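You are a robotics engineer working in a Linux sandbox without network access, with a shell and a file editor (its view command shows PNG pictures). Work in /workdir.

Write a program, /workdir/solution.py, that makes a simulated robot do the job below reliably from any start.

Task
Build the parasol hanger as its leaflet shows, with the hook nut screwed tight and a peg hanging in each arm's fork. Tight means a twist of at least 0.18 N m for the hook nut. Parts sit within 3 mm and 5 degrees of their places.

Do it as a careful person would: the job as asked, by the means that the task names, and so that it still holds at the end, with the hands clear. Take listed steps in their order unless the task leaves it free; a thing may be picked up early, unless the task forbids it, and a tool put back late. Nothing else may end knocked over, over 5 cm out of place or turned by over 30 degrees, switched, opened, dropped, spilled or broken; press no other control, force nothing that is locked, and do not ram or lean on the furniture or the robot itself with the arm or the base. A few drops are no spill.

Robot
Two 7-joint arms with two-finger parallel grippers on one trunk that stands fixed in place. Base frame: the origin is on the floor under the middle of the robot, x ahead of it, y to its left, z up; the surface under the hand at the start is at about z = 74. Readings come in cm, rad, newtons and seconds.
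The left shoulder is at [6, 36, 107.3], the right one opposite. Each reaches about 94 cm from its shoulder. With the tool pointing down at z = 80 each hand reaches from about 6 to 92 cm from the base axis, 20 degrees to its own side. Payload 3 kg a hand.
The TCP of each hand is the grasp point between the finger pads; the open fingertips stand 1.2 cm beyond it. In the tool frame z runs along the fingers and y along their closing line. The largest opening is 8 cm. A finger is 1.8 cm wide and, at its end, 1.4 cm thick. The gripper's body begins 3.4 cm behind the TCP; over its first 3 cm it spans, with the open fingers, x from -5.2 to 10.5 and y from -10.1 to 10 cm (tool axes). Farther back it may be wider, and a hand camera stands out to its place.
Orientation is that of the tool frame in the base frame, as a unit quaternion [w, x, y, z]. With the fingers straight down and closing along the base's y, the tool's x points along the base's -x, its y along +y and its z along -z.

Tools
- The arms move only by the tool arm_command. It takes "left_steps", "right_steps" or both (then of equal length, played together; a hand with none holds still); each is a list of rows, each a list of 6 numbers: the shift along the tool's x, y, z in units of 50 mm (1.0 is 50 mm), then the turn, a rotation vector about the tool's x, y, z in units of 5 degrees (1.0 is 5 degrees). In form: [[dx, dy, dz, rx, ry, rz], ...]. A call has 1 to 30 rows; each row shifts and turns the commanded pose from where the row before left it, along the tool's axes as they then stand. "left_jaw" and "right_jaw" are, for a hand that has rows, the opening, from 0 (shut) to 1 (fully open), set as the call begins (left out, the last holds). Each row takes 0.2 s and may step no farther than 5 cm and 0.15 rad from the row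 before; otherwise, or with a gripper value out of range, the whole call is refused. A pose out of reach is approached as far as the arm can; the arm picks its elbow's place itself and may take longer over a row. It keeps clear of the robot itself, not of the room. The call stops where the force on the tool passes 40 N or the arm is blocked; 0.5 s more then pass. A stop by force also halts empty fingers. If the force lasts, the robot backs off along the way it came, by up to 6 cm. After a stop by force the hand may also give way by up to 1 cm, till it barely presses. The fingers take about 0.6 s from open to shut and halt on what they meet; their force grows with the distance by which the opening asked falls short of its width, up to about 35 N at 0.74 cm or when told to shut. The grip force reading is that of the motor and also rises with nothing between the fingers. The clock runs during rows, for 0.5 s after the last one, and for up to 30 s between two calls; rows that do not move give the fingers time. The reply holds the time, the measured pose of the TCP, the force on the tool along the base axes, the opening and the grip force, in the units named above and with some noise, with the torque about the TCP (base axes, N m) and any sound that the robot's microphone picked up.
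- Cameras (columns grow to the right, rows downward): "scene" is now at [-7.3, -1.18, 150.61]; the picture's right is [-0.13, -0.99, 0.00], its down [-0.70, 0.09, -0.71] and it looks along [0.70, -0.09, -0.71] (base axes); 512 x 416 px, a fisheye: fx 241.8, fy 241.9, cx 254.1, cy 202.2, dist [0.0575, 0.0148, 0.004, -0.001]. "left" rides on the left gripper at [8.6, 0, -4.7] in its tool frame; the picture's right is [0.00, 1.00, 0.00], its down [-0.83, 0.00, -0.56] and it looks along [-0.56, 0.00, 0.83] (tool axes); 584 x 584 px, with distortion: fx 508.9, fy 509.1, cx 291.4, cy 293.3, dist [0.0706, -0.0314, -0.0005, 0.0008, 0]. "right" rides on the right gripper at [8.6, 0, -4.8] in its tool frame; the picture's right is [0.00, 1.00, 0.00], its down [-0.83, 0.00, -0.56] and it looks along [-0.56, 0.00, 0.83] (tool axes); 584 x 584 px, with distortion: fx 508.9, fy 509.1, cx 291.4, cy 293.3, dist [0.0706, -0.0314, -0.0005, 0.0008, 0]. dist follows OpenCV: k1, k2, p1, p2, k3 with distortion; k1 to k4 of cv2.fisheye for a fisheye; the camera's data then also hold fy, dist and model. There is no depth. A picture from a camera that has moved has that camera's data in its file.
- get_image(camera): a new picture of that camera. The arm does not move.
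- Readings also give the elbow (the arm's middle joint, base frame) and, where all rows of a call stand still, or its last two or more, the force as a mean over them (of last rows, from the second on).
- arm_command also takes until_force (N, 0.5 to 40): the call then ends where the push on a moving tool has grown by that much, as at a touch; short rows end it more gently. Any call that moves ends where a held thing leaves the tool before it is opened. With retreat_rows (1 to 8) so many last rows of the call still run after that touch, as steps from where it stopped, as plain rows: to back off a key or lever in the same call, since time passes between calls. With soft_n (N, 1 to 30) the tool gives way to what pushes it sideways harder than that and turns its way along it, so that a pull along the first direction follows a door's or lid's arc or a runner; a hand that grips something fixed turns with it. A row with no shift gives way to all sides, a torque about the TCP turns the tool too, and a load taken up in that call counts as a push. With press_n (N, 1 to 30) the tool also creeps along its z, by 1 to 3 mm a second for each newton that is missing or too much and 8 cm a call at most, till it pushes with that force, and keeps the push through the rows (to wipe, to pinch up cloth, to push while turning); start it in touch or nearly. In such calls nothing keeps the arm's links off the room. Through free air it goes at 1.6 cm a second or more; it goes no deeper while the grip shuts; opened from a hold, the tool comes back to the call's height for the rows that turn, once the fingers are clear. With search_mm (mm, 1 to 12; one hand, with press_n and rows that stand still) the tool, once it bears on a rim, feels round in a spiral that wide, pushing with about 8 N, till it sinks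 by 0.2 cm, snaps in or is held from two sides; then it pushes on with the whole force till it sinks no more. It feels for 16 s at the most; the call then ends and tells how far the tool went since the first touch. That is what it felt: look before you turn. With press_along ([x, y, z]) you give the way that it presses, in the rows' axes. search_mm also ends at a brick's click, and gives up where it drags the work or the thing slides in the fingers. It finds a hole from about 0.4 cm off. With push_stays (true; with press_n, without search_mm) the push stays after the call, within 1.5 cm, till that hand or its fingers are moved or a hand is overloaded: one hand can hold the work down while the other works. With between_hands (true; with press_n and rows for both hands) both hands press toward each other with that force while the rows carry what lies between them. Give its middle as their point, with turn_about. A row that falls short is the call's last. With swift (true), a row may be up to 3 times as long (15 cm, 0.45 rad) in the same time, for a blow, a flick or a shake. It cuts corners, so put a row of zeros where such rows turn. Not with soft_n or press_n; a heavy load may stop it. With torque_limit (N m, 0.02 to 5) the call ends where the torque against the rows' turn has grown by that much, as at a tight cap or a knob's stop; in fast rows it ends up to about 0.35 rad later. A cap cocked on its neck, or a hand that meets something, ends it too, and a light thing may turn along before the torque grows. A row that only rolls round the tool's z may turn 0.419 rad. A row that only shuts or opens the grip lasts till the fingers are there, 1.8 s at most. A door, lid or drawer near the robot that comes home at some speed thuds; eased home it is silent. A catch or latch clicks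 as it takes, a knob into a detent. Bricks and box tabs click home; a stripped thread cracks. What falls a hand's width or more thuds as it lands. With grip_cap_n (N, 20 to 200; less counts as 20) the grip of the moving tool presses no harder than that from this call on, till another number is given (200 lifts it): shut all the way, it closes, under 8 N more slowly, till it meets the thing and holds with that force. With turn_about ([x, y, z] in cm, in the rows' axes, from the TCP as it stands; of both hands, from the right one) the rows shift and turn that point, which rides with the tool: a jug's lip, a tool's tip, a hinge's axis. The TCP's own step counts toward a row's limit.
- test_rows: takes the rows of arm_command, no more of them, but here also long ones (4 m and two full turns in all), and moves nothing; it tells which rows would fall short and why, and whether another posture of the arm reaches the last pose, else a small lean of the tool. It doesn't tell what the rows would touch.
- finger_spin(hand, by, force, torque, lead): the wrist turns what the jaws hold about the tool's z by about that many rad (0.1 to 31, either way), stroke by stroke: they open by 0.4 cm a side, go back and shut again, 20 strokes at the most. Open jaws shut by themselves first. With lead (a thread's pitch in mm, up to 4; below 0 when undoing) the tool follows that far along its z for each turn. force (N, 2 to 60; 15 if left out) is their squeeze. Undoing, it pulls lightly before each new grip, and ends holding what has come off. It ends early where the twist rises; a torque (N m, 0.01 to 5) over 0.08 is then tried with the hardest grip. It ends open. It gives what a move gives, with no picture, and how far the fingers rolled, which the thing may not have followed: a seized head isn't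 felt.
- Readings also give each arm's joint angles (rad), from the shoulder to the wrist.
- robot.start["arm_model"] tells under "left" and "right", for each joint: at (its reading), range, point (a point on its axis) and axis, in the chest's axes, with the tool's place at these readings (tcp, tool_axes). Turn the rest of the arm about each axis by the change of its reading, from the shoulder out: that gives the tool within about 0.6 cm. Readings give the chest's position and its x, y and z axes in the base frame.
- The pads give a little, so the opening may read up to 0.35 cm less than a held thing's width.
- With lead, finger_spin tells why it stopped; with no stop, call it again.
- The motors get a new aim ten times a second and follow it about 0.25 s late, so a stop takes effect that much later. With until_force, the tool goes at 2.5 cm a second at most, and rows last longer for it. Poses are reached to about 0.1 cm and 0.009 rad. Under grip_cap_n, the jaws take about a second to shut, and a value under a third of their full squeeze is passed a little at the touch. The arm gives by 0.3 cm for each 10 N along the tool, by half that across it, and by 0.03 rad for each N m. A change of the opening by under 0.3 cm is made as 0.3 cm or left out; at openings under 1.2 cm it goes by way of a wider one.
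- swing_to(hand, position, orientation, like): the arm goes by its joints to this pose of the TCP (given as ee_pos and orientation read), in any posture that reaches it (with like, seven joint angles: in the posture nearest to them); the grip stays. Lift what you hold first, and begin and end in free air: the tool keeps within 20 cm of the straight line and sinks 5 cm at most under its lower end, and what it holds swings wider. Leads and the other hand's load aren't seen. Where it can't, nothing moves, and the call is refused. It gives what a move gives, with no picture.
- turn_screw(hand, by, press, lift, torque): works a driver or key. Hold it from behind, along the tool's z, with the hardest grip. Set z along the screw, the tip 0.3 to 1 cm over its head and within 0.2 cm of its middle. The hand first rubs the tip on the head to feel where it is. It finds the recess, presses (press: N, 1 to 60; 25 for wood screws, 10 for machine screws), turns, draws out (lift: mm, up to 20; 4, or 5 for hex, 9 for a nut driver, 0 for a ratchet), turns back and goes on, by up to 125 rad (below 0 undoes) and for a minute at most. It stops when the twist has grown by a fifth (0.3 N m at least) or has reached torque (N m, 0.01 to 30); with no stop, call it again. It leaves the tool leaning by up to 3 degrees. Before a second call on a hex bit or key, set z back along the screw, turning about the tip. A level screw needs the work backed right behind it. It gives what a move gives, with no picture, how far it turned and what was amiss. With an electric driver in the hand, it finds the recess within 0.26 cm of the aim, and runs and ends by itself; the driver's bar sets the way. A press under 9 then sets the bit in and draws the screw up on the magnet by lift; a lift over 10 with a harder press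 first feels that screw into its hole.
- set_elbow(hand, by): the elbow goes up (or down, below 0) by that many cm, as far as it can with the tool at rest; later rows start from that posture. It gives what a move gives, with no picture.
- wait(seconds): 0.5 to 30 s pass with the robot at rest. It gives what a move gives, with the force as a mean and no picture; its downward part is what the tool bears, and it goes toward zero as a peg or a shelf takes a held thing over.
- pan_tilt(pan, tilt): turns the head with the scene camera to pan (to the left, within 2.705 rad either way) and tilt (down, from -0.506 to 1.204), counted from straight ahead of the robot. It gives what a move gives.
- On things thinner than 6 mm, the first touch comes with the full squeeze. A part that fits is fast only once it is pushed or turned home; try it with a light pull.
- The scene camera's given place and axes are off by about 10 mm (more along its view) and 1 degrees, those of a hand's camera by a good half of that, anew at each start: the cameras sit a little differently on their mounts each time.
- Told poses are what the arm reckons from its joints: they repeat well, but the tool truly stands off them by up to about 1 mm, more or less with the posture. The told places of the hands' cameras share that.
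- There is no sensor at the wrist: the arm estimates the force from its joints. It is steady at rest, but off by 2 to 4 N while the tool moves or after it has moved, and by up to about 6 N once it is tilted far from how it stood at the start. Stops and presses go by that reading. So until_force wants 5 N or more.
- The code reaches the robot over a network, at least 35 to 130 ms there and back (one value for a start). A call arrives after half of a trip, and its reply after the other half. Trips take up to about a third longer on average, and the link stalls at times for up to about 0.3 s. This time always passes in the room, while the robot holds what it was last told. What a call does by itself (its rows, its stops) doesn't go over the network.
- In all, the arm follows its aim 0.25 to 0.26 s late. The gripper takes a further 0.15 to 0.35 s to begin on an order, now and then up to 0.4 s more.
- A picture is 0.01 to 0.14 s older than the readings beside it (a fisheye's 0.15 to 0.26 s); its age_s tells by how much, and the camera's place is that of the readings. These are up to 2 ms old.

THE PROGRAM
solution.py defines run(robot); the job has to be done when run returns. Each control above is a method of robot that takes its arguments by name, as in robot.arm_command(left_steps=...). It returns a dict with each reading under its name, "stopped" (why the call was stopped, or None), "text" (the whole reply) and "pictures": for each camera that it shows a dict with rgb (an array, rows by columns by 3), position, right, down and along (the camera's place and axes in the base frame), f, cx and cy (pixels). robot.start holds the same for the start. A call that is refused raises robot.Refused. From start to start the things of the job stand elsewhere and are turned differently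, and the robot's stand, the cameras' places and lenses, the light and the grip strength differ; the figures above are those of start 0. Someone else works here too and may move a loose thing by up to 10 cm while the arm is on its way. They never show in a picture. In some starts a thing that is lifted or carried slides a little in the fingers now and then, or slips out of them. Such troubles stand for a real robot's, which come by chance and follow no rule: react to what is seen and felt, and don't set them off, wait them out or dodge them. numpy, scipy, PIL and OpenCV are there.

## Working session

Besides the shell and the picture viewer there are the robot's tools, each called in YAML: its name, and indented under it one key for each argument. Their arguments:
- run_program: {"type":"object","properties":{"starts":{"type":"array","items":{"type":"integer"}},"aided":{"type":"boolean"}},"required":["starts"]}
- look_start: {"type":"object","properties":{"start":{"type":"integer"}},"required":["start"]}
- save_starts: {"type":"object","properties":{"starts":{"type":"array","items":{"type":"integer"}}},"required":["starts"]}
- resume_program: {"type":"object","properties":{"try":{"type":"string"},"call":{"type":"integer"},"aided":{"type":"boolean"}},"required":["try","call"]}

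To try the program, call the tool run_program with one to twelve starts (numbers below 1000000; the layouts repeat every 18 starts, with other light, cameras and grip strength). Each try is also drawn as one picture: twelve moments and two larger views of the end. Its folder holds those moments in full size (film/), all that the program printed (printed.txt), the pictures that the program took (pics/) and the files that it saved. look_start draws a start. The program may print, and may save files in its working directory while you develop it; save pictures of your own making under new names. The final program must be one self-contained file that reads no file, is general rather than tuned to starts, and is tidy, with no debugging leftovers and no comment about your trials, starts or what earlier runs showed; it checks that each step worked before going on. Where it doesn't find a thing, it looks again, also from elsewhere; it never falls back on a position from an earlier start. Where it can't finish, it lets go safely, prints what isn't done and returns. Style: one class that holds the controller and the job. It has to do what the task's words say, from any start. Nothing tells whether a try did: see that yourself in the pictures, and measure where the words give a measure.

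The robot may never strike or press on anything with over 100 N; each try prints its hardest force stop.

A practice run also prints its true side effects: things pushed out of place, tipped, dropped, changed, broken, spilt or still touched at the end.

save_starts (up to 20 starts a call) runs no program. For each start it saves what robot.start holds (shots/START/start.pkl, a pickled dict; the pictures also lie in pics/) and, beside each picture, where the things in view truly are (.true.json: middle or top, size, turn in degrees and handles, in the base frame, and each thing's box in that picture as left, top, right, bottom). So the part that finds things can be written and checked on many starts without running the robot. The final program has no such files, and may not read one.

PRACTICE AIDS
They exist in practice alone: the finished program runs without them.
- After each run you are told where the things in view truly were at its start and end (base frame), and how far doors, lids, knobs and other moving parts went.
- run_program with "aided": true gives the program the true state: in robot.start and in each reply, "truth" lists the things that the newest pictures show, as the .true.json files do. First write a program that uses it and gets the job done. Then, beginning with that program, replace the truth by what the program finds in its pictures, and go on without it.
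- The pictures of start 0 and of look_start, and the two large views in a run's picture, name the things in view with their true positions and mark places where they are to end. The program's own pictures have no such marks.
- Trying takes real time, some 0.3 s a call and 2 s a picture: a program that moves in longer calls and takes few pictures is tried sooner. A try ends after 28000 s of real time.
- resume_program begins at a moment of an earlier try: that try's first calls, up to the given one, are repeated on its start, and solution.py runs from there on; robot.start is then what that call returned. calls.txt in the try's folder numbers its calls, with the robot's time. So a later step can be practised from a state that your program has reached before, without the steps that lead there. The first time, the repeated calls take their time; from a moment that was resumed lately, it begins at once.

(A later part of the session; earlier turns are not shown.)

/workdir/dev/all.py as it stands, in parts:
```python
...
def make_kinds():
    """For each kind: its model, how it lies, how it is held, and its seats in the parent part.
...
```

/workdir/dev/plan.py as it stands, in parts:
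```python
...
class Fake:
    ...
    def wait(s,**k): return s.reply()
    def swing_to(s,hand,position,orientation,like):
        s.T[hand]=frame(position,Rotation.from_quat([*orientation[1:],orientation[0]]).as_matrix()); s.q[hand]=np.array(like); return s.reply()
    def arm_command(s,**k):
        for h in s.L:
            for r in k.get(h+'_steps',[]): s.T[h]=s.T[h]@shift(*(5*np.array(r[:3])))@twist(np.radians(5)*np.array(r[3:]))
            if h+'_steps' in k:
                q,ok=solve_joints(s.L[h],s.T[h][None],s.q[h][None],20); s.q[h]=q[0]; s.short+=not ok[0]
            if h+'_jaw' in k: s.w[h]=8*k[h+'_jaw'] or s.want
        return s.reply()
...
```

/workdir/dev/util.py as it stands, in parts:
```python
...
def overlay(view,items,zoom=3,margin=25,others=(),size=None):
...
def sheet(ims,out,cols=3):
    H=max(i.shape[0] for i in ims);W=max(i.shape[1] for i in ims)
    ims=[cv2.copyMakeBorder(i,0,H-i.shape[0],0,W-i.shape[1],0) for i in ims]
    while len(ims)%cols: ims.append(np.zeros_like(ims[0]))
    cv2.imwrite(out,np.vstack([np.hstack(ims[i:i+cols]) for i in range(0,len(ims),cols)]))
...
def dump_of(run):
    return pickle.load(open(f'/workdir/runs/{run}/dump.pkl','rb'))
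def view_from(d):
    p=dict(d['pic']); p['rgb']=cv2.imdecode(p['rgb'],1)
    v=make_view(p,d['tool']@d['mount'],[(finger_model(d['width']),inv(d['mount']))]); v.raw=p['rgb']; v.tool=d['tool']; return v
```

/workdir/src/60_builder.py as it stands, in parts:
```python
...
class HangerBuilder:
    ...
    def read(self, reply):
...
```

```bash
cd /workdir; cat dev/build.sh dev/wrap.py dev/extra.py dev/util.py; ls runs/012_start10 runs/012_start10/*/ | head -60
```

```text
#!/bin/bash
# usage: build.sh final | build.sh [STOP_T] [RUN_DIR CALL] ; dev/extra.py is appended when present
cd /workdir
cat src/*.py > solution.py
[ "$1" = final ] && exit
python - "$@" <<'PY'
import sys,base64,zlib,os
a=sys.argv[1:]; stop=float(a[0]) if a else 0
st=base64.b64encode(zlib.compress(open(f'runs/{a[1]}/state_{a[2]}.pkl','rb').read())).decode() if len(a)>2 else ''
open('solution.py','a').write(f'\nSTOP={stop}\nCALL0={a[2] if st else 0}\nSTATE={st!r}\n'+open('dev/wrap.py').read()+(open('dev/extra.py').read() if os.path.exists('dev/extra.py') else ''))
PY


# ================= development wrapper (not part of the final program)
import pickle, time, base64, zlib, traceback, warnings
warnings.simplefilter('ignore')
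LOG = None
def log(*a):
    print(*a, file=LOG, flush=True)
def P(T):
    return '[%.2f %.2f %.2f|%.1f %.1f %.1f]' % (*T[:3, 3], *Rotation.from_matrix(T[:3, :3]).as_euler('xyz', True))
class Proxy:
    def __init__(s, r): s.r = r; s.start = r.start; s.Refused = r.Refused; s.n = CALL0; s.pic = 0; s.truth = {}; s.t = 0
    def __getattr__(s, name):
        def f(**k):
            try: r = getattr(s.r, name)(**k)
            except s.r.Refused as e: log('   REFUSED', name, e); raise
            s.n += 1
            for t in r.get('truth') or []: s.truth[t['name'], tuple(t['centre'])] = t
            if name == 'get_image': s.pic += 1; s.last = r; log('   #%d pic' % s.n, k['camera']); return r
            s.t = r['t']
            h = k.get('hand') or ('left' if 'left_steps' in k else 'right' if 'right_steps' in k else s.h); s.h = h
            o = {a: b for a, b in k.items() if a not in ('hand', 'position', 'orientation', 'like', 'seconds') and 'steps' not in a}
            n = len(k.get(h + '_steps', []))
            extra = [l for l in r['text'].split('\n') if not l.startswith(('t:', 'left_', 'right_', 'chest', 'head', 'truth', 'left joints', 'right joints'))]
            log('   #%d %.1f' % (s.n, r['t']), name[:5], h[0], n or '', o or '', r[h + '_ee_pos'], 'F', r[h + '_force'], 'Tz', r[h + '_ft_torque'][2], 'w', r[h + '_gripper_width'], r['stopped'] or '', ' '.join(extra)[:260],
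                'dq %.2f' % np.abs(np.array(k['like']) - r[h + '_joint angles']).max() if 'like' in k else '')
            return r
        return f
def describe(x):
    if isinstance(x, np.ndarray) and x.shape == (4, 4): return P(x)
    if isinstance(x, Record):
        if hasattr(x, 'limb'): return x.name
        if hasattr(x, 'support'): return 'fit%s sup %.2f n%d sd %s' % (P(x.pose), x.support, x.count, np.round(np.sqrt(x.covariance.diagonal()) * [1, 1, 1, 57, 57, 57], 2))
        if hasattr(x, 'passing'): return 'plan(%s %s %s cost %.1f %s)' % (describe(x.thing), x.hand.name, P(x.grip.pose), x.cost, x.passing and (P(x.passing.grip.pose), P(x.passing.meeting)))
        if hasattr(x, 'lost'): return x.kind.name + P(x.pose)
        if hasattr(x, 'opening'): return 'grip' + P(x.pose)
        if hasattr(x, 'offset'): return 'seat' + P(x.parent.pose @ x.offset)
    if isinstance(x, (list, tuple)): return '(%d)' % len(x)
    if isinstance(x, Record): return ''
    return str(x)[:50]
def traced(name):
    f = getattr(HangerBuilder, name)
    def g(self, *a, **k):
        t = time.process_time()
        if name not in QUIET: log('>', name, *map(describe, a))
        before = describe(a[0]) if a else ''
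        r = f(self, *a, **k)
        if name in QUIET and name != 'look': log(' =', name, before, '->', describe(r), '%.1fs' % (time.process_time() - t))
        if name == 'measure' and DUMP:
            FITS.append(dict(call=self.robot.n, kind=a[0].kind.name, before=a[0].pose, pose=r.pose, support=r.support, spread=a[2], opt={x: y for x, y in k.items()},
                             others=[(o.kind.name, o.pose) for o in self.things if o is not a[0] and not o.lost], views=[v.serial for v in a[1]], held=any(h.held is a[0] for h in self.hands)))
        if name == 'look' and DUMP:
            r.serial = len(VIEWS); p = self.robot.last['pictures'][a[0].name]
            VIEWS.append(dict(call=self.robot.n, hand=a[0].name, tool=r.tool, mount=a[0].mount, width=a[0].width, truth=self.robot.last.get('truth'), pic={**p, 'rgb': cv2.imencode('.png', p['rgb'])[1]}))
        return r
    setattr(HangerBuilder, name, g)
FITS, VIEWS, DUMP = [], [], True
QUIET = ('measure', 'direct_plan', 'passing_plan', 'look', 'line_up')
for _n in QUIET + ('calibrate', 'find_missing', 'grasp', 'release', 'insert', 'set_down', 'add', 'restage', 'screw', 'recover', 'refresh', 'confirm', 'clear_way', 'inspect'):
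    if hasattr(HangerBuilder, _n): traced(_n)
def save_state(b):
    class Pk(pickle.Pickler):
        def persistent_id(s, o):
            return o.name if isinstance(o, Record) and hasattr(o, 'rests') else None
    with open('state_%d.pkl' % b.robot.n, 'wb') as f: Pk(f).dump({k: v for k, v in vars(b).items() if k not in ('robot', 'kinds')})
    log('CHECKPOINT', b.robot.n)
def load_state(b, data):
    import io
    class Up(pickle.Unpickler):
        def persistent_load(s, n): return b.kinds[n]
    vars(b).update(Up(io.BytesIO(data)).load())
def checkpointed(name):
    f = getattr(HangerBuilder, name)
    def g(self, *a, **k):
        save_state(self)
        if STOP and self.robot.t > STOP: raise KeyboardInterrupt
        return f(self, *a, **k)
    setattr(HangerBuilder, name, g)
checkpointed('add')
def run(robot):
    global LOG
    LOG = open('log.txt', 'w'); t0 = time.time()
    try:
        if STATE:
            b = HangerBuilder.__new__(HangerBuilder); b.robot = Proxy(robot); b.kinds = make_kinds()
            load_state(b, zlib.decompress(base64.b64decode(STATE)))
            b.robot.h = 'left'; b.read(b.robot.wait(seconds=0.5))
            RESUME(b)
        else:
            b = HangerBuilder(Proxy(robot)); b.robot.h = 'left'; MAIN(b)
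    except BaseException:
        log(traceback.format_exc()); print(traceback.format_exc()[-300:])
    log('END real %.0f cpu %.0f' % (time.time() - t0, time.process_time()))
    for t in b.things: log('  ', describe(t), t.seat is not None)
    pickle.dump(dict(fits=FITS, views=VIEWS), open('dump.pkl', 'wb'))
def MAIN(b): b.build()
def RESUME(b):
    for name in STEPS:
        while b.of_kind(name, False): b.add(name)
def MAIN(b):
    views = b.calibrate(); b.find_missing(views); b.bare = bare_ground(views, b.table, b.things)
    log('table',b.table,[P(inv(h.told)@h.mount) for h in b.hands])
    for n in ('post','hub','arm','arm'): b.add(n)
    save_state(b)
import glob,pickle,sys,time
from itertools import combinations
exec(compile(''.join(open(f).read() for f in sorted(glob.glob('/workdir/src/*.py'))),'/workdir/dev/all.py','exec')); open('/workdir/dev/all.py','w').write(''.join(open(f).read() for f in sorted(glob.glob('/workdir/src/*.py'))))
np.set_printoptions(precision=3,suppress=True,linewidth=170)
def loadview(f,he):
    p=pickle.load(open(f,'rb'))['pic']
    cam=frame(p['position'],np.column_stack([p['right'],p['down'],p['along']]))@shift(*he[3:])@twist(he[:3])
    v=make_view(p,cam); v.raw=p['rgb']; return v
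def overlay(view,items,zoom=3,margin=25,others=(),size=None):
    lines=[outline(view,m,T,others,spacing=4) for m,T in items]; lines=[l for l in lines if l is not None]
    if not lines: return cv2.resize(np.ascontiguousarray(view.raw[::-1,::-1,::-1]),(size or 584,)*2)
    px=np.vstack([l.pixel for l in lines]); lo=np.maximum(px.min(0)-margin,0).astype(int); hi=np.minimum(px.max(0)+margin,584).astype(int)
    if size: zoom=size/max(hi-lo)
    im=cv2.resize(np.ascontiguousarray(view.raw[lo[1]:hi[1],lo[0]:hi[0],::-1]),None,fx=zoom,fy=zoom,interpolation=cv2.INTER_CUBIC)
    for l in lines:
        for p,r in zip(l.pixel,l.rim):
            q=((p-lo+.5)*zoom-.5)*16
            cv2.circle(im,(int(q[0]),int(q[1])),14,(0,0,255) if r else (0,255,0),-1,cv2.LINE_AA,4)
    return np.ascontiguousarray(im[::-1,::-1])
def sheet(ims,out,cols=3):
    H=max(i.shape[0] for i in ims);W=max(i.shape[1] for i in ims)
    ims=[cv2.copyMakeBorder(i,0,H-i.shape[0],0,W-i.shape[1],0) for i in ims]
    while len(ims)%cols: ims.append(np.zeros_like(ims[0]))
    cv2.imwrite(out,np.vstack([np.hstack(ims[i:i+cols]) for i in range(0,len(ims),cols)]))
def measure(build,P,free,views,T,spread,rounds=(8,5,3,2,1.5,1.5),verbose=True):
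    """joint fit of dimensions, pose and small per-view corrections"""
    P=dict(P); n=len(views); m=len(free); E=np.zeros((n,6)); cams=[v.camera.copy() for v in views]
    T0=T; st=np.zeros(6)
    for w in rounds:
        M=build(P); Ms=[build({**P,k:P[k]+.01}) for k in free]
        key=lambda M:np.hstack([M.point,.3*(M.n1+M.n2)])
        trees=[cKDTree(key(x)) for x in Ms]; t0=cKDTree(M.point)
        N=m+6+6*n; H=np.zeros((N,N)); g=np.zeros(N); c=apply(T,M.middle); errs=[]
        for i,v in enumerate(views):
            l=outline(v,M,T,spacing=3)
            if l is None: continue
            off,mer=edge_peaks(v,l,max(w,2.5),M.tint); ch=mer*np.exp(-.5*(off/(.45*w))**2); tot=ch.sum(1)
            e=(ch*off).sum(1)/(tot+1e-9); wt=tot/(tot+.25); errs+=list(e[wt>.6])
            pts=apply(T,l.point); _,d=project(v,pts); fl=apply(inv(v.camera),pts)[:,:2]/d[:,None]
            pull=np.c_[l.normal,-(l.normal*fl).sum(1)]@v.camera[:3,:3].T*(509/d[:,None])
            J=np.zeros((len(pts),N)); idx=t0.query(l.point)[1]
            for k,(x,tr) in enumerate(zip(Ms,trees)):
                j=tr.query(key(M)[idx])[1]; dp=x.point[j]-l.point; t=x.tangent[j]; dp-=t*(dp*t).sum(1)[:,None]
                dp[norm(dp,axis=1)>.04]=0
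                J[:,k]=((dp/.01)@T[:3,:3].T*pull).sum(1)
            Jp=np.c_[pull,np.cross(pts-c,pull)]; J[:,m:m+6]=Jp; J[:,m+6+6*i:m+12+6*i]=-Jp
            H+=J.T@(wt[:,None]*J); g+=J.T@(wt*e)
        pr=np.r_[[1/.1**2]*m,1/np.r_[spread[:3],np.radians(spread[3:])]**2,np.tile([1/.03**2]*3+[1/.001**2]*3,n)]
        x0=np.r_[np.zeros(m),st,E.ravel()]
        dx=np.linalg.solve(H+np.diag(pr),g-pr*x0); C=inv(H+np.diag(pr))
        for k,a in enumerate(free): P[a]+=dx[k]
        st+=dx[m:m+6]; T=shift(*dx[m:m+3])@twist(dx[m+3:m+6],c)@T; E+=dx[m+6:].reshape(n,6)
        for v,c0,e in zip(views,cams,E): v.camera=shift(*e[:3])@twist(e[3:],c)@c0
    if verbose:
        print('rms',np.std(errs).round(2),'mean',np.mean(errs).round(2),' '.join(f'{a}={P[a]:.3f}({np.sqrt(C[k,k]):.3f})' for k,a in enumerate(free)))
        print('pos',T[:3,3],'rot',Rotation.from_matrix(T[:3,:3]).as_euler('xyz',True),'viewcorr max',np.abs(E[:,:3]).max(0))
    return P,T
def dump_of(run):
    return pickle.load(open(f'/workdir/runs/{run}/dump.pkl','rb'))
def view_from(d):
    p=dict(d['pic']); p['rgb']=cv2.imdecode(p['rgb'],1)
    v=make_view(p,d['tool']@d['mount'],[(finger_model(d['width']),inv(d['mount']))]); v.raw=p['rgb']; v.tool=d['tool']; return v
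runs/012_start10:
calls.txt
dump.pkl
film
film.png
log.txt
pics
printed.txt
solution.py
state_107.pkl
state_135.pkl
state_168.pkl
state_47.pkl
state_74.pkl

runs/012_start10/film/:
00_0s.png
01_19s.png
02_30s.png
03_49s.png
04_67s.png
05_110s.png
06_123s.png
07_150s.png
08_179s.png
09_212s.png
10_239s.png
11_274s.png

runs/012_start10/pics/:
000_left.json
000_left.png
000_right.json
000_right.png
000_scene.json
000_scene.png
005_left.json
005_left.png
009_left.json
009_left.png
012_left.json
012_left.png
016_left.json
016_left.png
020_left.json
020_left.png
025_right.json
025_right.png
029_right.json
029_right.png
032_right.json
032_right.png
036_right.json
036_right.png
040_right.json
040_right.png
044_right.json
044_right.png
047_right.json
047_right.png
```

```bash
cd /workdir; sed -n '/CHECKPOINT/,$p' runs/012_start10/log.txt | cut -c1-230 | head -190
```

```text
CHECKPOINT 47
> add post
 = direct_plan (18) -> plan(post[73.14 24.46 74.07|0.0 0.0 46.6] left [0.00 0.00 15.15|180.0 0.0 90.0] cost 0.3 None) 0.2s
> grasp left post[73.14 24.46 74.07|0.0 0.0 46.6] grip[0.00 0.00 15.15|180.0 0.0 90.0] [0.00 0.00 7.00|0.0 0.0 0.0]
   #48 104.2 arm_c l 1 {'left_jaw': 0.4} [57.26, 14.52, 107.34] F [-2.0, 1.3, 1.5] Tz -0.02 w 3.2   
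   #49 107.8 swing l   [73.15, 24.43, 96.22] F [0.5, -0.7, 2.1] Tz -0.01 w 3.2   dq 0.00
   #50 109.0 wait l   [73.14, 24.43, 96.22] F [0.7, -0.9, 2.3] Tz -0.01 w 3.2   
   #51 pic left
 = measure post[73.14 24.46 74.07|0.0 0.0 46.6] -> fit[73.04 24.55 73.96|-0.1 0.1 48.4] sup 0.82 n399 sd [0.02 0.02 0.05 0.15 0.16 0.91] 0.1s
   #52 110.3 arm_c l 1  [73.02, 24.57, 93.27] F [-0.7, 0.9, 0.6] Tz -0.01 w 3.2   
   #53 112.8 arm_c l 9 {'until_force': 8} [73.04, 24.56, 89.16] F [0.4, 0.8, 2.3] Tz 0.0 w 3.2   
   #54 113.6 arm_c l 1  [73.04, 24.56, 89.19] F [0.5, 0.8, 2.0] Tz 0.01 w 3.2   
   #55 114.7 wait l   [73.04, 24.56, 89.18] F [0.5, 0.8, 2.1] Tz 0.01 w 3.2   
   #56 115.6 arm_c l 1  [73.06, 24.64, 89.06] F [0.5, -0.5, 1.8] Tz -0.04 w 3.2   
   #57 116.7 wait l   [73.06, 24.64, 89.07] F [0.5, -0.7, 1.4] Tz -0.05 w 3.2   
   #58 117.5 arm_c l 1  [73.08, 24.56, 89.1] F [-0.3, -0.6, 1.6] Tz -0.04 w 3.2   
   #59 118.6 wait l   [73.07, 24.55, 89.09] F [-0.4, -0.5, 1.7] Tz -0.03 w 3.2   
   #60 119.5 arm_c l 1  [72.94, 24.64, 89.1] F [0.3, -0.2, 1.5] Tz -0.06 w 3.2   
   #61 120.6 wait l   [72.95, 24.66, 89.09] F [0.2, -0.1, 1.6] Tz -0.07 w 3.2   
   #62 121.8 arm_c l 1 {'left_jaw': 0.0} [72.94, 24.66, 89.09] F [0.3, -0.3, 1.6] Tz -0.07 w 1.36   
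   #63 123.5 arm_c l 5  [72.97, 24.64, 96.13] F [-0.3, -0.7, 1.1] Tz -0.08 w 1.36   
> insert left (4)
   #64 127.4 swing l   [61.0, 5.94, 100.35] F [-0.3, -1.0, 0.4] Tz -0.08 w 1.36   dq 0.03
   #65 128.4 arm_c l 2  [61.05, 5.85, 96.28] F [-0.4, -0.1, 1.7] Tz -0.05 w 1.36   
   #66 129.6 wait l   [61.05, 5.83, 96.28] F [-0.5, 0.0, 1.2] Tz -0.04 w 1.36   
   #67 pic left
 = measure post[61.08 5.83 81.13|0.1 0.0 -90.5] -> fit[61.18 5.69 81.11|0.3 -0.1 -90.3] sup 0.93 n341 sd [0.02 0.01 0.02 0.07 0.16 0.81] 0.1s
 = measure foot[61.08 5.88 74.16|-0.1 0.0 89.9] -> fit[61.14 5.87 74.00|0.1 -0.0 89.9] sup 0.88 n496 sd [0.01 0.01 0.03 0.16 0.18 0.81] 0.2s
 = line_up left -> seat[61.14 5.87 75.00|-0.1 0.0 -90.1] 0.7s
   #68 131.1 arm_c l 2  [61.17, 6.0, 94.52] F [-0.1, -0.1, 0.8] Tz -0.01 w 1.36   
   #69 132.2 wait l   [61.16, 6.01, 94.5] F [-0.4, 0.0, 0.7] Tz 0.02 w 1.36   
   #70 133.1 arm_c l 1  [61.24, 5.9, 94.5] F [0.9, 0.9, 1.4] Tz 0.06 w 1.36   
   #71 134.2 wait l   [61.25, 5.9, 94.48] F [0.3, 0.7, 1.1] Tz -0.1 w 1.36   
   #72 139.4 arm_c l 23 {'until_force': 8} [61.27, 5.88, 90.27] F [-1.9, 1.2, 7.9] Tz -0.03 w 1.36   
> release left [0.00 0.00 5.00|0.0 0.0 0.0]
   #73 141.5 arm_c l 1 {'left_jaw': 0.4} [61.25, 5.9, 90.27] F [0.4, -0.6, 0.5] Tz -0.1 w 3.16   
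   #74 142.7 arm_c l 3  [61.21, 5.86, 94.91] F [-0.1, 0.2, 1.5] Tz -0.06 w 3.16   
CHECKPOINT 74
> add hub
 = direct_plan (55) -> plan(hub[37.39 18.32 74.09|0.1 0.4 -0.4] right [0.00 0.00 1.91|-180.0 -12.0 -90.0] cost 2.5 None) 2.1s
   #75 146.1 arm_c l 1  [61.23, 5.91, 98.93] F [-0.2, -0.7, 0.2] Tz 0.01 w 3.16   
   #76 149.7 swing l   [27.98, 50.03, 116.0] F [-0.5, 0.2, 1.0] Tz -0.03 w 3.16   dq 0.01
> grasp right hub[37.39 18.32 74.09|0.1 0.4 -0.4] grip[0.00 0.00 1.91|-180.0 -12.0 -90.0] [0.00 0.00 7.00|0.0 0.0 0.0]
   #77 150.9 arm_c r 1 {'right_jaw': 0.9025} [27.99, -49.98, 116.02] F [1.9, 0.9, 1.0] Tz -0.09 w 7.22   
   #78 154.6 swing r   [37.42, 18.32, 82.98] F [1.2, 0.7, -0.3] Tz -0.04 w 7.22   dq 0.03
   #79 155.7 wait r   [37.43, 18.3, 82.98] F [0.7, -0.9, 0.0] Tz -0.03 w 7.22   
   #80 pic right
 = measure hub[37.39 18.32 74.09|0.1 0.4 -0.4] -> fit[37.22 18.50 74.12|0.1 0.1 -0.6] sup 0.75 n1215 sd [0.01 0.02 0.03 0.35 0.38 0.19] 0.3s
   #81 156.9 arm_c r 1  [37.29, 18.4, 80.36] F [1.1, -1.5, 0.0] Tz -0.08 w 7.22   
   #82 159.4 arm_c r 9 {'until_force': 8} [37.18, 18.49, 75.95] F [0.8, 0.0, -0.3] Tz 0.03 w 7.22   
   #83 160.2 arm_c r 1  [37.24, 18.48, 76.1] F [0.7, 0.4, 0.7] Tz -0.05 w 7.22   
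   #84 161.3 wait r   [37.2, 18.48, 76.07] F [0.7, 0.5, 0.7] Tz -0.05 w 7.22   
   #85 162.2 arm_c r 1  [37.22, 18.58, 76.05] F [0.4, 0.6, -0.8] Tz -0.08 w 7.22   
   #86 163.3 wait r   [37.24, 18.56, 76.04] F [0.4, 1.0, -0.9] Tz -0.06 w 7.22   
   #87 164.1 arm_c r 1  [37.21, 18.4, 76.02] F [0.2, 0.5, 1.5] Tz 0.0 w 7.22   
   #88 165.2 wait r   [37.22, 18.42, 76.04] F [0.0, 0.3, 1.4] Tz 0.01 w 7.22   
   #89 166.1 arm_c r 1  [37.25, 18.55, 76.03] F [-0.2, -0.9, 1.2] Tz 0.02 w 7.22   
   #90 167.2 wait r   [37.24, 18.53, 76.01] F [-0.2, -0.7, 1.2] Tz 0.02 w 7.22   
   #91 169.1 arm_c r 1 {'right_jaw': 0.0} [37.25, 18.53, 76.01] F [-0.3, -0.9, 1.4] Tz 0.01 w 5.42   
   #92 170.8 arm_c r 5  [37.19, 18.53, 82.95] F [1.1, -1.3, -1.9] Tz -0.03 w 5.42   
> insert right (4)
   #93 173.3 swing r   [61.17, 6.81, 102.2] F [-0.6, -1.4, -0.8] Tz 0.03 w 5.42   dq 0.02
   #94 175.1 arm_c r 2  [61.29, 5.75, 98.37] F [1.0, 2.4, 2.0] Tz -0.12 w 5.42   
   #95 176.2 wait r   [61.29, 5.75, 98.37] F [0.9, 2.4, 1.8] Tz -0.11 w 5.42   
   #96 pic right
 = measure hub[61.28 5.75 96.46|-0.0 0.3 -0.3] -> fit[61.20 5.74 96.44|-0.0 0.2 -0.2] sup 0.68 n1286 sd [0.01 0.   0.01 0.16 0.26 0.15] 0.3s
 = measure post[61.10 5.89 75.14|-0.3 0.1 -90.1] -> fit[60.91 6.03 75.21|-0.0 -0.1 -90.3] sup 0.85 n163 sd [0.01 0.04 0.07 0.41 0.12 1.02] 0.1s
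 = line_up right -> seat[60.93 6.04 89.01|-0.1 0.0 -0.3] 0.6s
   #97 177.7 arm_c r 2  [60.96, 6.12, 95.81] F [1.6, -0.5, -0.5] Tz 0.01 w 5.42   
   #98 178.8 wait r   [60.98, 6.11, 95.81] F [1.9, -0.5, -0.8] Tz 0.02 w 5.42   
   #99 179.7 arm_c r 1  [60.92, 6.13, 95.67] F [0.8, 0.1, 0.3] Tz 0.05 w 5.42   
   #100 180.8 wait r   [60.92, 6.12, 95.66] F [0.6, 0.1, 0.3] Tz 0.06 w 5.42   
   #101 181.6 arm_c r 1  [60.91, 6.13, 95.65] F [1.4, 1.0, 0.3] Tz -0.03 w 5.42   
   #102 182.8 wait r   [60.91, 6.12, 95.66] F [1.5, 0.9, 0.2] Tz -0.03 w 5.42   
   #103 183.7 arm_c r 1  [60.9, 6.17, 95.65] F [1.8, 2.1, -0.8] Tz 0.04 w 5.42   
   #104 184.8 wait r   [60.89, 6.2, 95.66] F [2.2, 1.5, -0.6] Tz 0.04 w 5.42   
   #105 190.5 arm_c r 25 {'until_force': 8} [60.97, 6.18, 91.01] F [-1.7, 0.9, 3.5] Tz 0.1 w 5.42   
> release right [0.00 0.00 5.00|0.0 0.0 0.0]
   #106 191.7 arm_c r 1 {'right_jaw': 0.9025} [60.97, 6.19, 90.81] F [1.4, 0.1, -1.4] Tz -0.05 w 7.22   
   #107 193.1 arm_c r 3  [60.97, 6.12, 95.89] F [-0.3, 0.8, -0.1] Tz -0.09 w 7.22   
CHECKPOINT 107
> add arm
 = direct_plan (83) -> plan(arm[30.77 33.13 74.08|-0.8 0.3 10.2] right [4.00 0.00 2.15|180.0 0.0 180.0] cost 0.0 None) 0.1s
> grasp right arm[30.77 33.13 74.08|-0.8 0.3 10.2] grip[4.00 0.00 2.15|180.0 0.0 180.0] [0.00 0.00 7.00|0.0 0.0 0.0]
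   #108 195.0 arm_c r 1 {'right_jaw': 0.3} [60.97, 6.13, 95.88] F [-0.4, 0.5, -0.7] Tz -0.09 w 2.38   
   #109 196.1 arm_c r 1  [60.9, 7.05, 99.84] F [-0.7, -0.8, -1.0] Tz -0.06 w 2.38   
   #110 199.4 swing r   [34.75, 33.9, 83.24] F [0.5, -1.1, -0.5] Tz -0.01 w 2.38   dq 0.01
   #111 200.5 wait r   [34.73, 33.9, 83.23] F [0.4, -0.2, -1.1] Tz -0.01 w 2.38   
   #112 pic right
 = measure arm[30.77 33.13 74.08|-0.8 0.3 10.2] -> fit[30.52 33.36 74.23|-0.2 0.3 9.8] sup 0.84 n362 sd [0.06 0.01 0.08 0.36 0.55 0.06] 0.1s
   #113 201.7 arm_c r 1  [34.49, 34.1, 80.62] F [1.4, -0.5, -1.2] Tz -0.06 w 2.38   
   #114 204.1 arm_c r 9 {'until_force': 8} [34.48, 34.01, 76.31] F [1.5, 0.2, 0.3] Tz 0.07 w 2.38   
   #115 204.9 arm_c r 1  [34.47, 34.01, 76.31] F [1.6, 0.2, 0.3] Tz 0.08 w 2.38   
   #116 206.0 wait r   [34.48, 34.01, 76.31] F [1.6, 0.2, 0.2] Tz 0.08 w 2.38   
   #117 206.9 arm_c r 1  [34.5, 34.09, 76.38] F [-1.0, 0.2, -0.3] Tz 0.01 w 2.38   
   #118 208.0 wait r   [34.5, 34.09, 76.39] F [-1.1, 0.1, -0.2] Tz 0.01 w 2.38   
   #119 208.9 arm_c r 1  [34.34, 34.07, 76.36] F [1.0, 0.5, 0.2] Tz 0.02 w 2.38   
   #120 210.0 wait r   [34.37, 34.05, 76.33] F [0.8, 0.2, 0.2] Tz 0.0 w 2.38   
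   #121 210.8 arm_c r 1  [34.51, 34.04, 76.32] F [1.4, 0.5, 0.6] Tz -0.02 w 2.38   
   #122 212.0 wait r   [34.5, 34.05, 76.33] F [1.1, 0.2, 0.6] Tz -0.01 w 2.38   
   #123 213.2 arm_c r 1 {'right_jaw': 0.0} [34.49, 34.07, 76.37] F [-0.8, 0.0, 1.0] Tz -0.08 w 0.51   
   #124 214.9 arm_c r 5  [34.45, 34.04, 83.33] F [1.6, 1.1, 0.1] Tz 0.0 w 0.51   
> insert right (8)
   #125 216.9 swing r   [64.78, 2.19, 103.05] F [1.4, 2.4, -1.8] Tz 0.04 w 0.51   dq 0.01
   #126 218.3 arm_c r 4  [64.81, 2.19, 94.97] F [2.2, 0.2, -0.3] Tz 0.02 w 0.51   
   #127 219.5 wait r   [64.81, 2.19, 94.97] F [1.8, 0.5, -0.8] Tz 0.0 w 0.51   
   #128 pic right
 = measure arm[62.01 5.03 92.80|-0.2 -0.3 -45.5] -> fit[61.94 4.97 92.69|-0.0 -1.0 -45.8] sup 0.78 n186 sd [0.02 0.01 0.04 0.25 0.32 0.16] 0.1s
 = measure hub[60.98 6.06 89.14|-0.3 0.0 -0.6] -> fit[60.91 6.01 89.15|0.0 -0.1 -0.6] sup 0.73 n1278 sd [0.   0.   0.01 0.24 0.24 0.1 ] 0.3s
 = line_up right -> seat[61.92 4.97 89.47|0.1 -0.1 -45.6] 0.7s
   #129 220.8 arm_c r 1  [64.81, 2.23, 94.02] F [1.0, -1.8, -0.5] Tz 0.01 w 0.51   
   #130 222.0 wait r   [64.8, 2.22, 94.02] F [1.0, -1.6, -0.4] Tz 0.02 w 0.51   
   #131 222.8 arm_c r 1  [64.77, 2.11, 94.02] F [0.3, -1.4, -1.0] Tz 0.04 w 0.51   
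   #132 223.9 wait r   [64.77, 2.11, 94.02] F [0.2, -1.3, -1.0] Tz 0.03 w 0.51   
   #133 227.2 arm_c r 13 {'until_force': 8} [64.78, 2.13, 91.73] F [0.5, 0.3, 4.6] Tz 0.06 w 0.51   
> release right [0.00 0.00 5.00|0.0 0.0 0.0]
   #134 228.5 arm_c r 1 {'right_jaw': 0.3} [64.74, 2.09, 91.52] F [-0.2, 0.5, 1.4] Tz 0.05 w 2.42   
   #135 229.7 arm_c r 3  [64.7, 2.05, 96.58] F [0.8, -0.7, -0.8] Tz -0.02 w 2.42   
CHECKPOINT 135
> add arm
 = direct_plan (74) -> plan(arm[44.68 -9.36 75.06|-0.2 0.7 -68.0] left [4.00 0.00 2.15|180.0 0.0 180.0] cost 0.0 None) 0.1s
   #136 234.3 swing r   [27.98, -49.98, 116.03] F [4.2, 2.3, -0.9] Tz -0.07 w 2.42   dq 0.00
> grasp left arm[44.68 -9.36 75.06|-0.2 0.7 -68.0] grip[4.00 0.00 2.15|180.0 0.0 180.0] [0.00 0.00 7.00|0.0 0.0 0.0]
   #137 235.5 arm_c l 1 {'left_jaw': 0.3} [27.99, 49.98, 115.99] F [0.9, -0.3, 2.0] Tz -0.13 w 2.38   
   #138 239.0 swing l   [46.17, -13.07, 84.13] F [1.0, -0.9, 1.5] Tz -0.03 w 2.38   dq 0.03
   #139 240.1 wait l   [46.19, -13.04, 84.14] F [1.1, -0.8, 1.2] Tz -0.04 w 2.38   
   #140 pic left
 = measure arm[44.68 -9.36 75.06|-0.2 0.7 -68.0] -> fit[44.71 -9.30 74.86|0.0 -0.0 -67.4] sup 0.92 n325 sd [0.02 0.04 0.07 0.49 0.79 0.06] 0.1s
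   #141 241.2 arm_c l 1  [46.21, -13.1, 81.27] F [-0.6, 0.8, 1.8] Tz -0.07 w 2.38   
   #142 243.6 arm_c l 9 {'until_force': 8} [46.26, -12.98, 76.94] F [-0.2, 0.2, 1.6] Tz -0.02 w 2.38   
   #143 244.4 arm_c l 1  [46.24, -12.96, 77.11] F [-1.0, -0.5, 1.3] Tz -0.07 w 2.38   
   #144 245.6 wait l   [46.19, -12.99, 77.1] F [-0.9, 0.0, 0.9] Tz -0.09 w 2.38   
   #145 246.4 arm_c l 1  [46.28, -13.01, 76.99] F [-0.3, -1.3, -0.2] Tz -0.08 w 2.38   
   #146 247.5 wait l   [46.3, -13.0, 77.0] F [-0.5, -1.2, 0.0] Tz -0.09 w 2.38   
   #147 248.3 arm_c l 1  [46.17, -12.98, 77.0] F [0.4, -0.4, 2.4] Tz -0.07 w 2.38   
   #148 249.4 wait l   [46.18, -12.97, 77.0] F [0.5, -0.4, 2.2] Tz -0.06 w 2.38   
   #149 250.3 arm_c l 1  [46.29, -12.98, 76.95] F [-0.1, 0.5, 2.1] Tz 0.06 w 2.38   
   #150 251.4 wait l   [46.3, -13.0, 76.98] F [-0.2, 0.2, 1.9] Tz 0.07 w 2.38   
   #151 252.8 arm_c l 1 {'left_jaw': 0.0} [46.3, -13.0, 76.97] F [0.5, 0.6, 2.2] Tz 0.05 w 0.55   
   #152 254.5 arm_c l 5  [46.3, -12.93, 83.95] F [-0.2, -0.1, 0.1] Tz -0.18 w 0.55   
> insert left (7)
   #153 255.4 arm_c l 1  [46.33, -12.91, 87.93] F [-0.4, 0.1, 1.3] Tz -0.03 w 0.55   
   #154 258.2 swing l   [64.77, 9.81, 103.01] F [-0.7, 0.0, 1.0] Tz -0.04 w 0.55   dq 0.01
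   #155 259.7 arm_c l 4  [64.71, 9.86, 94.98] F [0.2, 0.9, 1.7] Tz -0.03 w 0.55   
   #156 260.8 wait l   [64.73, 9.86, 95.03] F [0.3, 1.0, 2.1] Tz -0.04 w 0.55   
   #157 pic left
 = measure arm[61.89 7.05 92.88|-0.1 -0.1 44.6] -> fit[61.84 7.00 92.85|0.6 -1.2 44.8] sup 0.88 n176 sd [0.03 0.01 0.05 0.29 0.4  0.16] 0.1s
 = measure hub[60.91 6.01 89.15|0.0 -0.1 -0.6] -> fit[61.07 5.82 89.04|1.3 1.4 -0.6] sup 0.75 n1411 sd [0.01 0.01 0.01 0.25 0.22 0.11] 0.3s
 = line_up left -> seat[62.11 6.83 89.36|1.9 0.1 44.4] 0.6s
   #158 262.2 arm_c l 1  [65.18, 9.56, 93.84] F [0.3, -0.4, 0.6] Tz -0.12 w 0.51   
   #159 263.3 wait l   [65.16, 9.58, 93.81] F [0.6, -0.1, 0.8] Tz -0.11 w 0.51   
   #160 264.1 arm_c l 1  [65.1, 9.58, 93.73] F [0.6, -0.4, 0.5] Tz -0.07 w 0.51   
   #161 265.3 wait l   [65.09, 9.58, 93.71] F [0.5, -0.4, 0.3] Tz -0.07 w 0.51   
   #162 266.1 arm_c l 1  [65.11, 9.46, 93.73] F [-2.0, -2.2, 0.6] Tz -0.13 w 0.51   
   #163 267.2 wait l   [65.12, 9.52, 93.82] F [-2.8, -1.4, 0.8] Tz -0.08 w 0.51   
   #164 268.1 arm_c l 1  [65.13, 9.55, 93.71] F [-1.5, -1.3, 1.1] Tz -0.05 w 0.51   
   #165 269.2 wait l   [65.13, 9.54, 93.7] F [-1.4, -1.1, 0.9] Tz -0.02 w 0.51   
   #166 271.3 arm_c l 13 {'until_force': 8} [65.17, 9.53, 92.99] F [1.1, -0.8, 2.7] Tz -0.03 w 0.55 stopped in row 7 (left hand): the force on the tool changed by as much as was asked; the commanded pose now lies on the row's line
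> release left [0.00 0.00 5.00|0.0 0.0 0.0]
   #167 272.5 arm_c l 1 {'left_jaw': 0.3} [65.13, 9.51, 93.0] F [1.2, -0.5, 0.7] Tz -0.04 w 2.42   
   #168 273.8 arm_c l 3  [65.1, 9.52, 98.0] F [-0.8, 0.5, 1.3] Tz -0.07 w 2.42   
CHECKPOINT 168
END real 273 cpu 54
   leaflet[82.45 5.90 74.10|-0.0 0.0 -0.3] False
   foot[61.14 5.87 74.00|0.1 -0.0 89.9] False
   arm[62.20 6.79 90.94|2.1 0.2 44.0] True
   arm[43.60 13.30 74.05|-1.1 -0.6 -95.5] False
   arm[49.52 -30.74 74.27|-0.3 -6.1 110.3] False
   arm[52.82 28.03 75.32|-0.3 7.8 -177.4] False
   arm[61.93 5.00 89.53|0.3 -0.0 -45.2] True
   arm[56.46 -23.58 74.67|92.5 -2.0 111.5] False
   arm[75.50 29.51 74.03|0.7 -0.1 15.5] False
   arm[38.44 10.66 74.07|-1.8 -1.0 -99.6] False
   nut[74.00 -8.18 75.80|-99.8 -9.0 -13.9] False
   peg[68.10 -18.02 74.76|0.8 0.1 109.0] False
   peg[72.43 -16.54 74.74|-0.8 0.2 105.4] False
   peg[73.78 -20.51 74.57|-0.5 0.1 111.9] False
   peg[76.53 -28.50 74.68|-0.6 0.4 109.5] False
   peg[69.54 -22.04 74.59|0.5 0.9 108.0] False
   peg[75.20 -24.48 74.66|-0.8 0.1 106.6] False
   peg[72.24 -29.89 74.71|0.2 -0.2 109.6] False
   peg[70.95 -26.02 74.66|-0.1 1.0 106.0] False
   disc[76.34 5.98 74.10|-0.3 -0.5 5.3] False
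   hub[61.07 5.82 89.04|1.3 1.4 -0.6] True
   post[60.91 6.03 75.21|-0.0 -0.1 -90.3] True
```

```bash
cd /workdir; sed -n '/> insert.*(8)/,$p' runs/012_start17/log.txt | cut -c1-230 | head -52; tail -12 runs/012_start10/calls.txt | cut -c1-200
```

```text
> insert left (8)
   #126 216.1 swing l   [69.81, -0.09, 102.96] F [0.0, 0.5, 0.2] Tz -0.13 w 0.54   dq 0.02
   #127 217.5 arm_c l 4  [69.78, -0.09, 95.05] F [-0.2, 1.3, 1.7] Tz 0.02 w 0.54   
   #128 218.6 wait l   [69.77, -0.06, 95.01] F [0.8, 1.0, 1.7] Tz 0.01 w 0.54   
   #129 pic left
 = measure arm[66.94 -2.90 92.87|0.1 0.2 45.2] -> fit[67.02 -2.87 92.79|-0.5 -1.1 45.2] sup 0.75 n182 sd [0.02 0.01 0.03 0.17 0.38 0.11] 0.1s
 = measure hub[65.92 -3.92 89.12|0.0 0.0 89.9] -> fit[65.97 -4.00 89.13|0.0 -0.1 89.9] sup 0.65 n1430 sd [0.   0.   0.01 0.21 0.21 0.09] 0.3s
 = line_up left -> seat[67.00 -2.98 89.45|0.1 -0.0 44.9] 0.6s
   #130 219.9 arm_c l 1  [69.8, -0.15, 94.0] F [0.4, 0.4, 0.8] Tz 0.12 w 0.54   
   #131 221.0 wait l   [69.78, -0.16, 93.97] F [0.4, 0.5, 0.4] Tz 0.17 w 0.54   
   #132 221.8 arm_c l 1  [69.78, -0.14, 93.97] F [0.0, 0.5, 0.7] Tz 0.16 w 0.54   
   #133 222.9 wait l   [69.79, -0.14, 93.96] F [0.1, 0.3, 0.5] Tz 0.16 w 0.54   
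   #134 223.8 arm_c l 1  [69.89, -0.13, 93.95] F [-0.5, 0.0, 0.7] Tz 0.23 w 0.54   
   #135 224.9 wait l   [69.89, -0.13, 93.97] F [-0.3, 0.1, 0.5] Tz 0.22 w 0.54   
   #136 225.7 arm_c l 1  [69.85, -0.1, 93.99] F [0.1, 1.0, 0.6] Tz 0.08 w 0.54   
   #137 226.8 wait l   [69.82, -0.14, 93.98] F [0.2, 1.0, 0.8] Tz 0.09 w 0.54   
   #138 230.0 arm_c l 13 {'until_force': 8} [69.84, -0.17, 91.62] F [0.5, 0.6, 4.9] Tz 0.17 w 0.54   
> release left [0.00 0.00 5.00|0.0 0.0 0.0]
   #139 231.0 arm_c l 1 {'left_jaw': 0.3} [69.75, -0.15, 91.41] F [0.5, 0.0, 1.7] Tz 0.27 w 2.44   
   #140 232.2 arm_c l 3  [69.75, -0.16, 96.44] F [0.1, 1.5, 1.5] Tz 0.02 w 2.44   
CHECKPOINT 140
> add arm
 = direct_plan (62) -> plan(arm[39.55 -12.64 74.03|2.5 -0.6 1.1] right [4.00 0.00 2.15|180.0 0.0 180.0] cost 0.8 None) 0.6s
   #141 237.5 swing l   [27.97, 49.97, 116.04] F [1.6, 0.1, 0.8] Tz 0.09 w 2.44   dq 0.00
> grasp right arm[39.55 -12.64 74.03|2.5 -0.6 1.1] grip[4.00 0.00 2.15|180.0 0.0 180.0] [0.00 0.00 7.00|0.0 0.0 0.0]
   #142 238.9 arm_c r 1 {'right_jaw': 0.3} [27.99, -49.99, 115.99] F [-0.5, 0.3, 0.9] Tz 0.13 w 2.36   
   #143 241.7 swing r   [43.56, -12.61, 83.21] F [-0.3, -0.8, 1.3] Tz 0.17 w 2.36   dq 0.01
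   #144 242.8 wait r   [43.56, -12.63, 83.23] F [-0.2, -0.6, 1.6] Tz 0.15 w 2.36   
   #145 pic right
 = measure arm[39.55 -12.64 74.03|2.5 -0.6 1.1] -> fit[39.39 -12.71 74.22|-0.5 0.6 1.0] sup 0.80 n343 sd [0.09 0.01 0.1  0.38 0.56 0.07] 0.1s
   #146 243.9 arm_c r 1  [43.4, -12.67, 80.53] F [-0.8, -0.9, 1.0] Tz 0.15 w 2.36   
   #147 246.3 arm_c r 9 {'until_force': 8} [43.47, -12.62, 76.27] F [-1.0, -0.1, 0.9] Tz 0.06 w 2.36   
   #148 247.2 arm_c r 1  [43.37, -12.63, 76.29] F [-1.6, -1.9, 1.5] Tz 0.09 w 2.36   
   #149 248.3 wait r   [43.37, -12.63, 76.28] F [-1.5, -1.7, 1.3] Tz 0.1 w 2.36   
   #150 249.1 arm_c r 1  [43.46, -12.64, 76.41] F [-0.1, -0.4, 0.8] Tz 0.02 w 2.36   
   #151 250.2 wait r   [43.46, -12.65, 76.4] F [0.2, -0.9, 0.9] Tz 0.0 w 2.36   
   #152 251.0 arm_c r 1  [43.35, -12.63, 76.28] F [0.9, -0.8, 0.7] Tz 0.02 w 2.36   
   #153 252.1 wait r   [43.36, -12.64, 76.29] F [1.0, -0.9, 1.0] Tz 0.05 w 2.36   
   #154 252.9 arm_c r 1  [43.4, -12.59, 76.29] F [0.7, -1.8, 0.4] Tz -0.06 w 2.36   
   #155 254.0 wait r   [43.4, -12.6, 76.28] F [0.5, -1.6, 0.5] Tz -0.06 w 2.36   
   #156 255.4 arm_c r 1 {'right_jaw': 0.0} [43.4, -12.6, 76.27] F [0.8, -1.6, 0.4] Tz -0.07 w 0.54   
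   #157 257.1 arm_c r 5  [43.37, -12.59, 83.33] F [-0.8, -1.2, -0.2] Tz 0.02 w 0.54   
> insert right (7)
   #158 261.3 swing r   [62.1, -0.2, 103.0] F [0.4, -1.1, -1.3] Tz 0.1 w 0.54   dq 0.07
   #159 262.7 arm_c r 4  [62.12, -0.12, 95.03] F [-0.5, -0.3, 1.1] Tz 0.07 w 0.54   
   #160 263.8 wait r   [62.12, -0.12, 95.02] F [-0.6, -0.3, 0.5] Tz 0.07 w 0.54   
   #161 pic right
 = measure arm[64.95 -2.93 92.85|0.3 -0.2 135.4] -> fit[65.04 -2.92 92.73|0.1 -1.2 135.8] sup 0.73 n210 sd [0.03 0.01 0.05 0.26 0.42 0.19] 0.1s
 = measure hub[65.97 -4.00 89.13|0.0 -0.1 89.9] -> fit[65.96 -3.96 89.15|-0.1 -0.0 85.0] sup 0.12 n1520 sd [0.01 0.01 0.03 0.33 0.37 0.23] 0.3s
 = line_up right -> seat[65.03 -2.85 89.46|-0.1 0.0 130.0] 0.7s
   #162 265.2 arm_c r 1  [62.32, 0.26, 94.05] F [-0.2, -1.5, 1.9] Tz 0.11 w 0.54   
   #163 266.3 wait r   [62.3, 0.27, 94.03] F [-0.4, -1.2, 1.1] Tz 0.11 w 0.54   
157 260.9 s get_image
158 262.2 s arm_command
159 263.3 s wait
160 264.1 s arm_command
161 265.3 s wait
162 266.1 s arm_command
163 267.2 s wait
164 268.1 s arm_command
165 269.2 s wait
166 271.3 s arm_command
167 272.5 s arm_command
168 273.8 s arm_command
```

```bash
cd /workdir; cat > dev/fits.py <<'E'
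"""fits.py RUN CALL... : overlays of the fits made at these calls (before | after)"""
exec(open('/workdir/dev/util.py').read())
K=make_kinds(); d=dump_of(sys.argv[1]); ims=[]
for f in d['fits']:
    if str(f['call']) in sys.argv[2:]:
        v=view_from(d['views'][f['views'][0]]); m=K[f['kind']].model
        im=overlay(v,[(m,f['pose'])],margin=60,others=[(K[k].model,T) for k,T in f['others']],size=600)
        cv2.putText(im,'%d %s %.2f'%(f['call'],f['kind'],f['support']),(5,20),0,.6,(0,255,255),2); ims.append(im)
sheet(ims,'/workdir/v/a.png',min(3,len(ims)) if len(ims)!=4 else 2)
E
python dev/fits.py 012_start17 129 161
```

```text
(no output)
```

View /workdir/v/a.png

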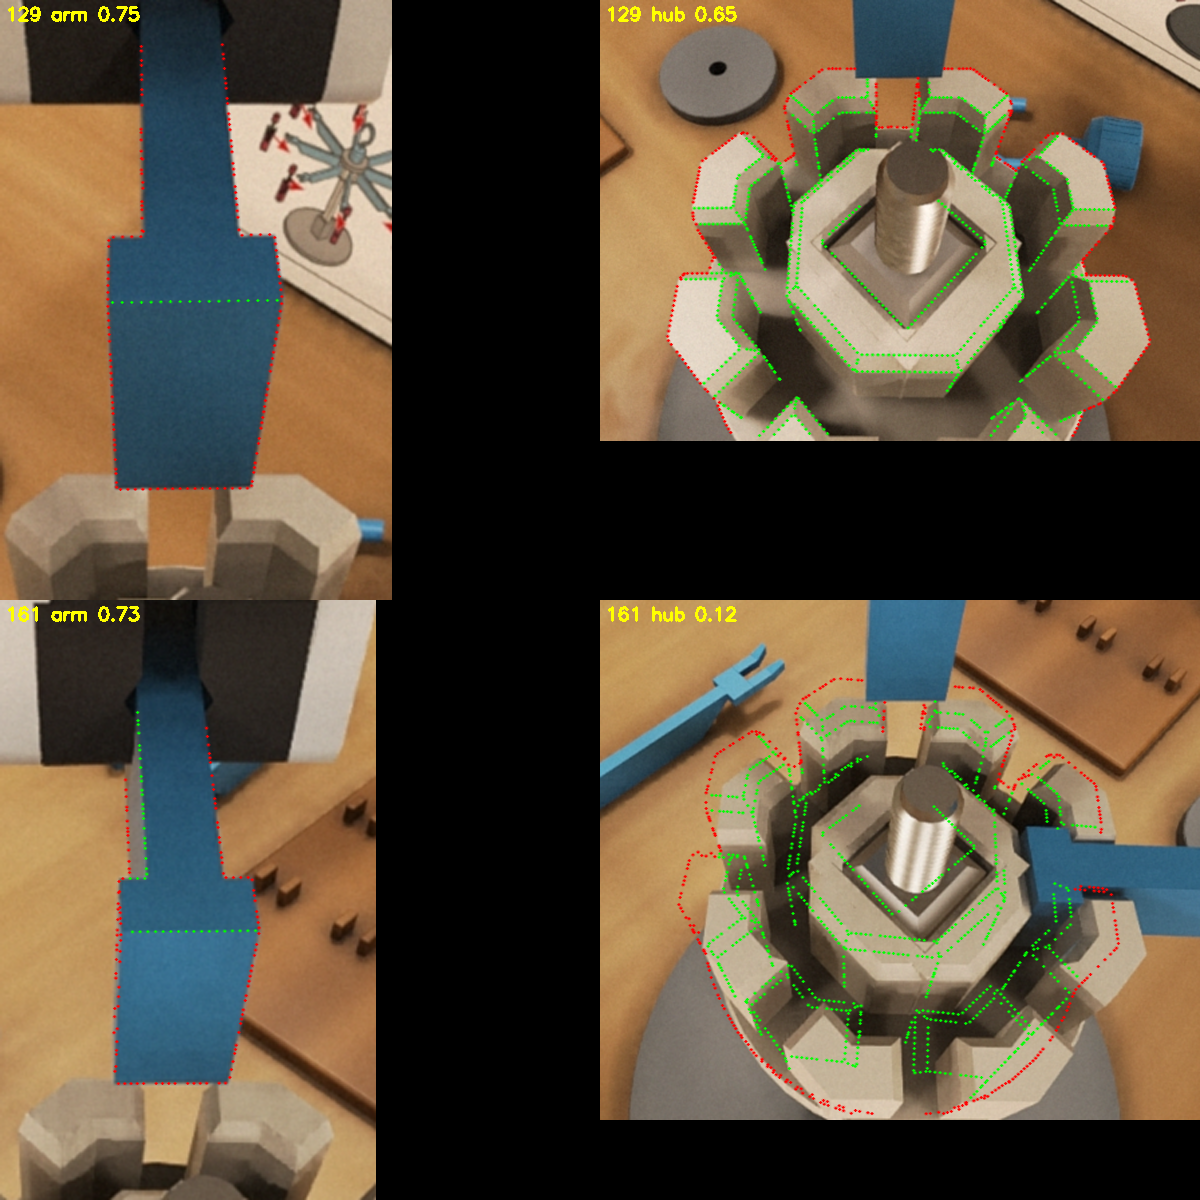

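```bash
cd /workdir; cat > solution.py <<'E'
import numpy as np, pickle
def run(robot):
    out=[]
    r=robot.swing_to(hand='left',position=[62,8,95],orientation=[0,0.3827,0.9239,0])
    def rec(tag,r): out.append((tag,r['t'],r['left_ee_pos'],r['left_orientation'],r['left_joint angles'],r['left_force']))
    rec('swing',r); rec('wait',robot.wait(seconds=1))
    for ax in range(3):
        for sg,n in ((1,8),(-1,16),(1,8)):
            for k in range(n):
                row=[0.0]*6; row[ax]=sg*0.03/5
                rec(('step',ax,sg),robot.arm_command(left_steps=[row]))
        rec('wait',robot.wait(seconds=2))
    rng=np.random.default_rng(0)
    for k in range(8):
        d=rng.normal(size=3)*0.3
        robot.arm_command(left_steps=[[*d,0,0,0]]); rec('back',robot.arm_command(left_steps=[[*-d,0,0,0]])); rec('wait',robot.wait(seconds=1)); rec('wait',robot.wait(seconds=3))
    for k in range(8):
        d=rng.normal(size=3)*0.3
        robot.arm_command(left_steps=[[*d,0,0,0]]); robot.arm_command(left_steps=[[*(-d+[0,0,-.3]),0,0,0]])
        rec('down',robot.arm_command(left_steps=[[0,0,.05,0,0,0]]*6)); rec('wait',robot.wait(seconds=1))
    pickle.dump(out,open('out.pkl','wb'))
E
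```

```text
(no output)
```

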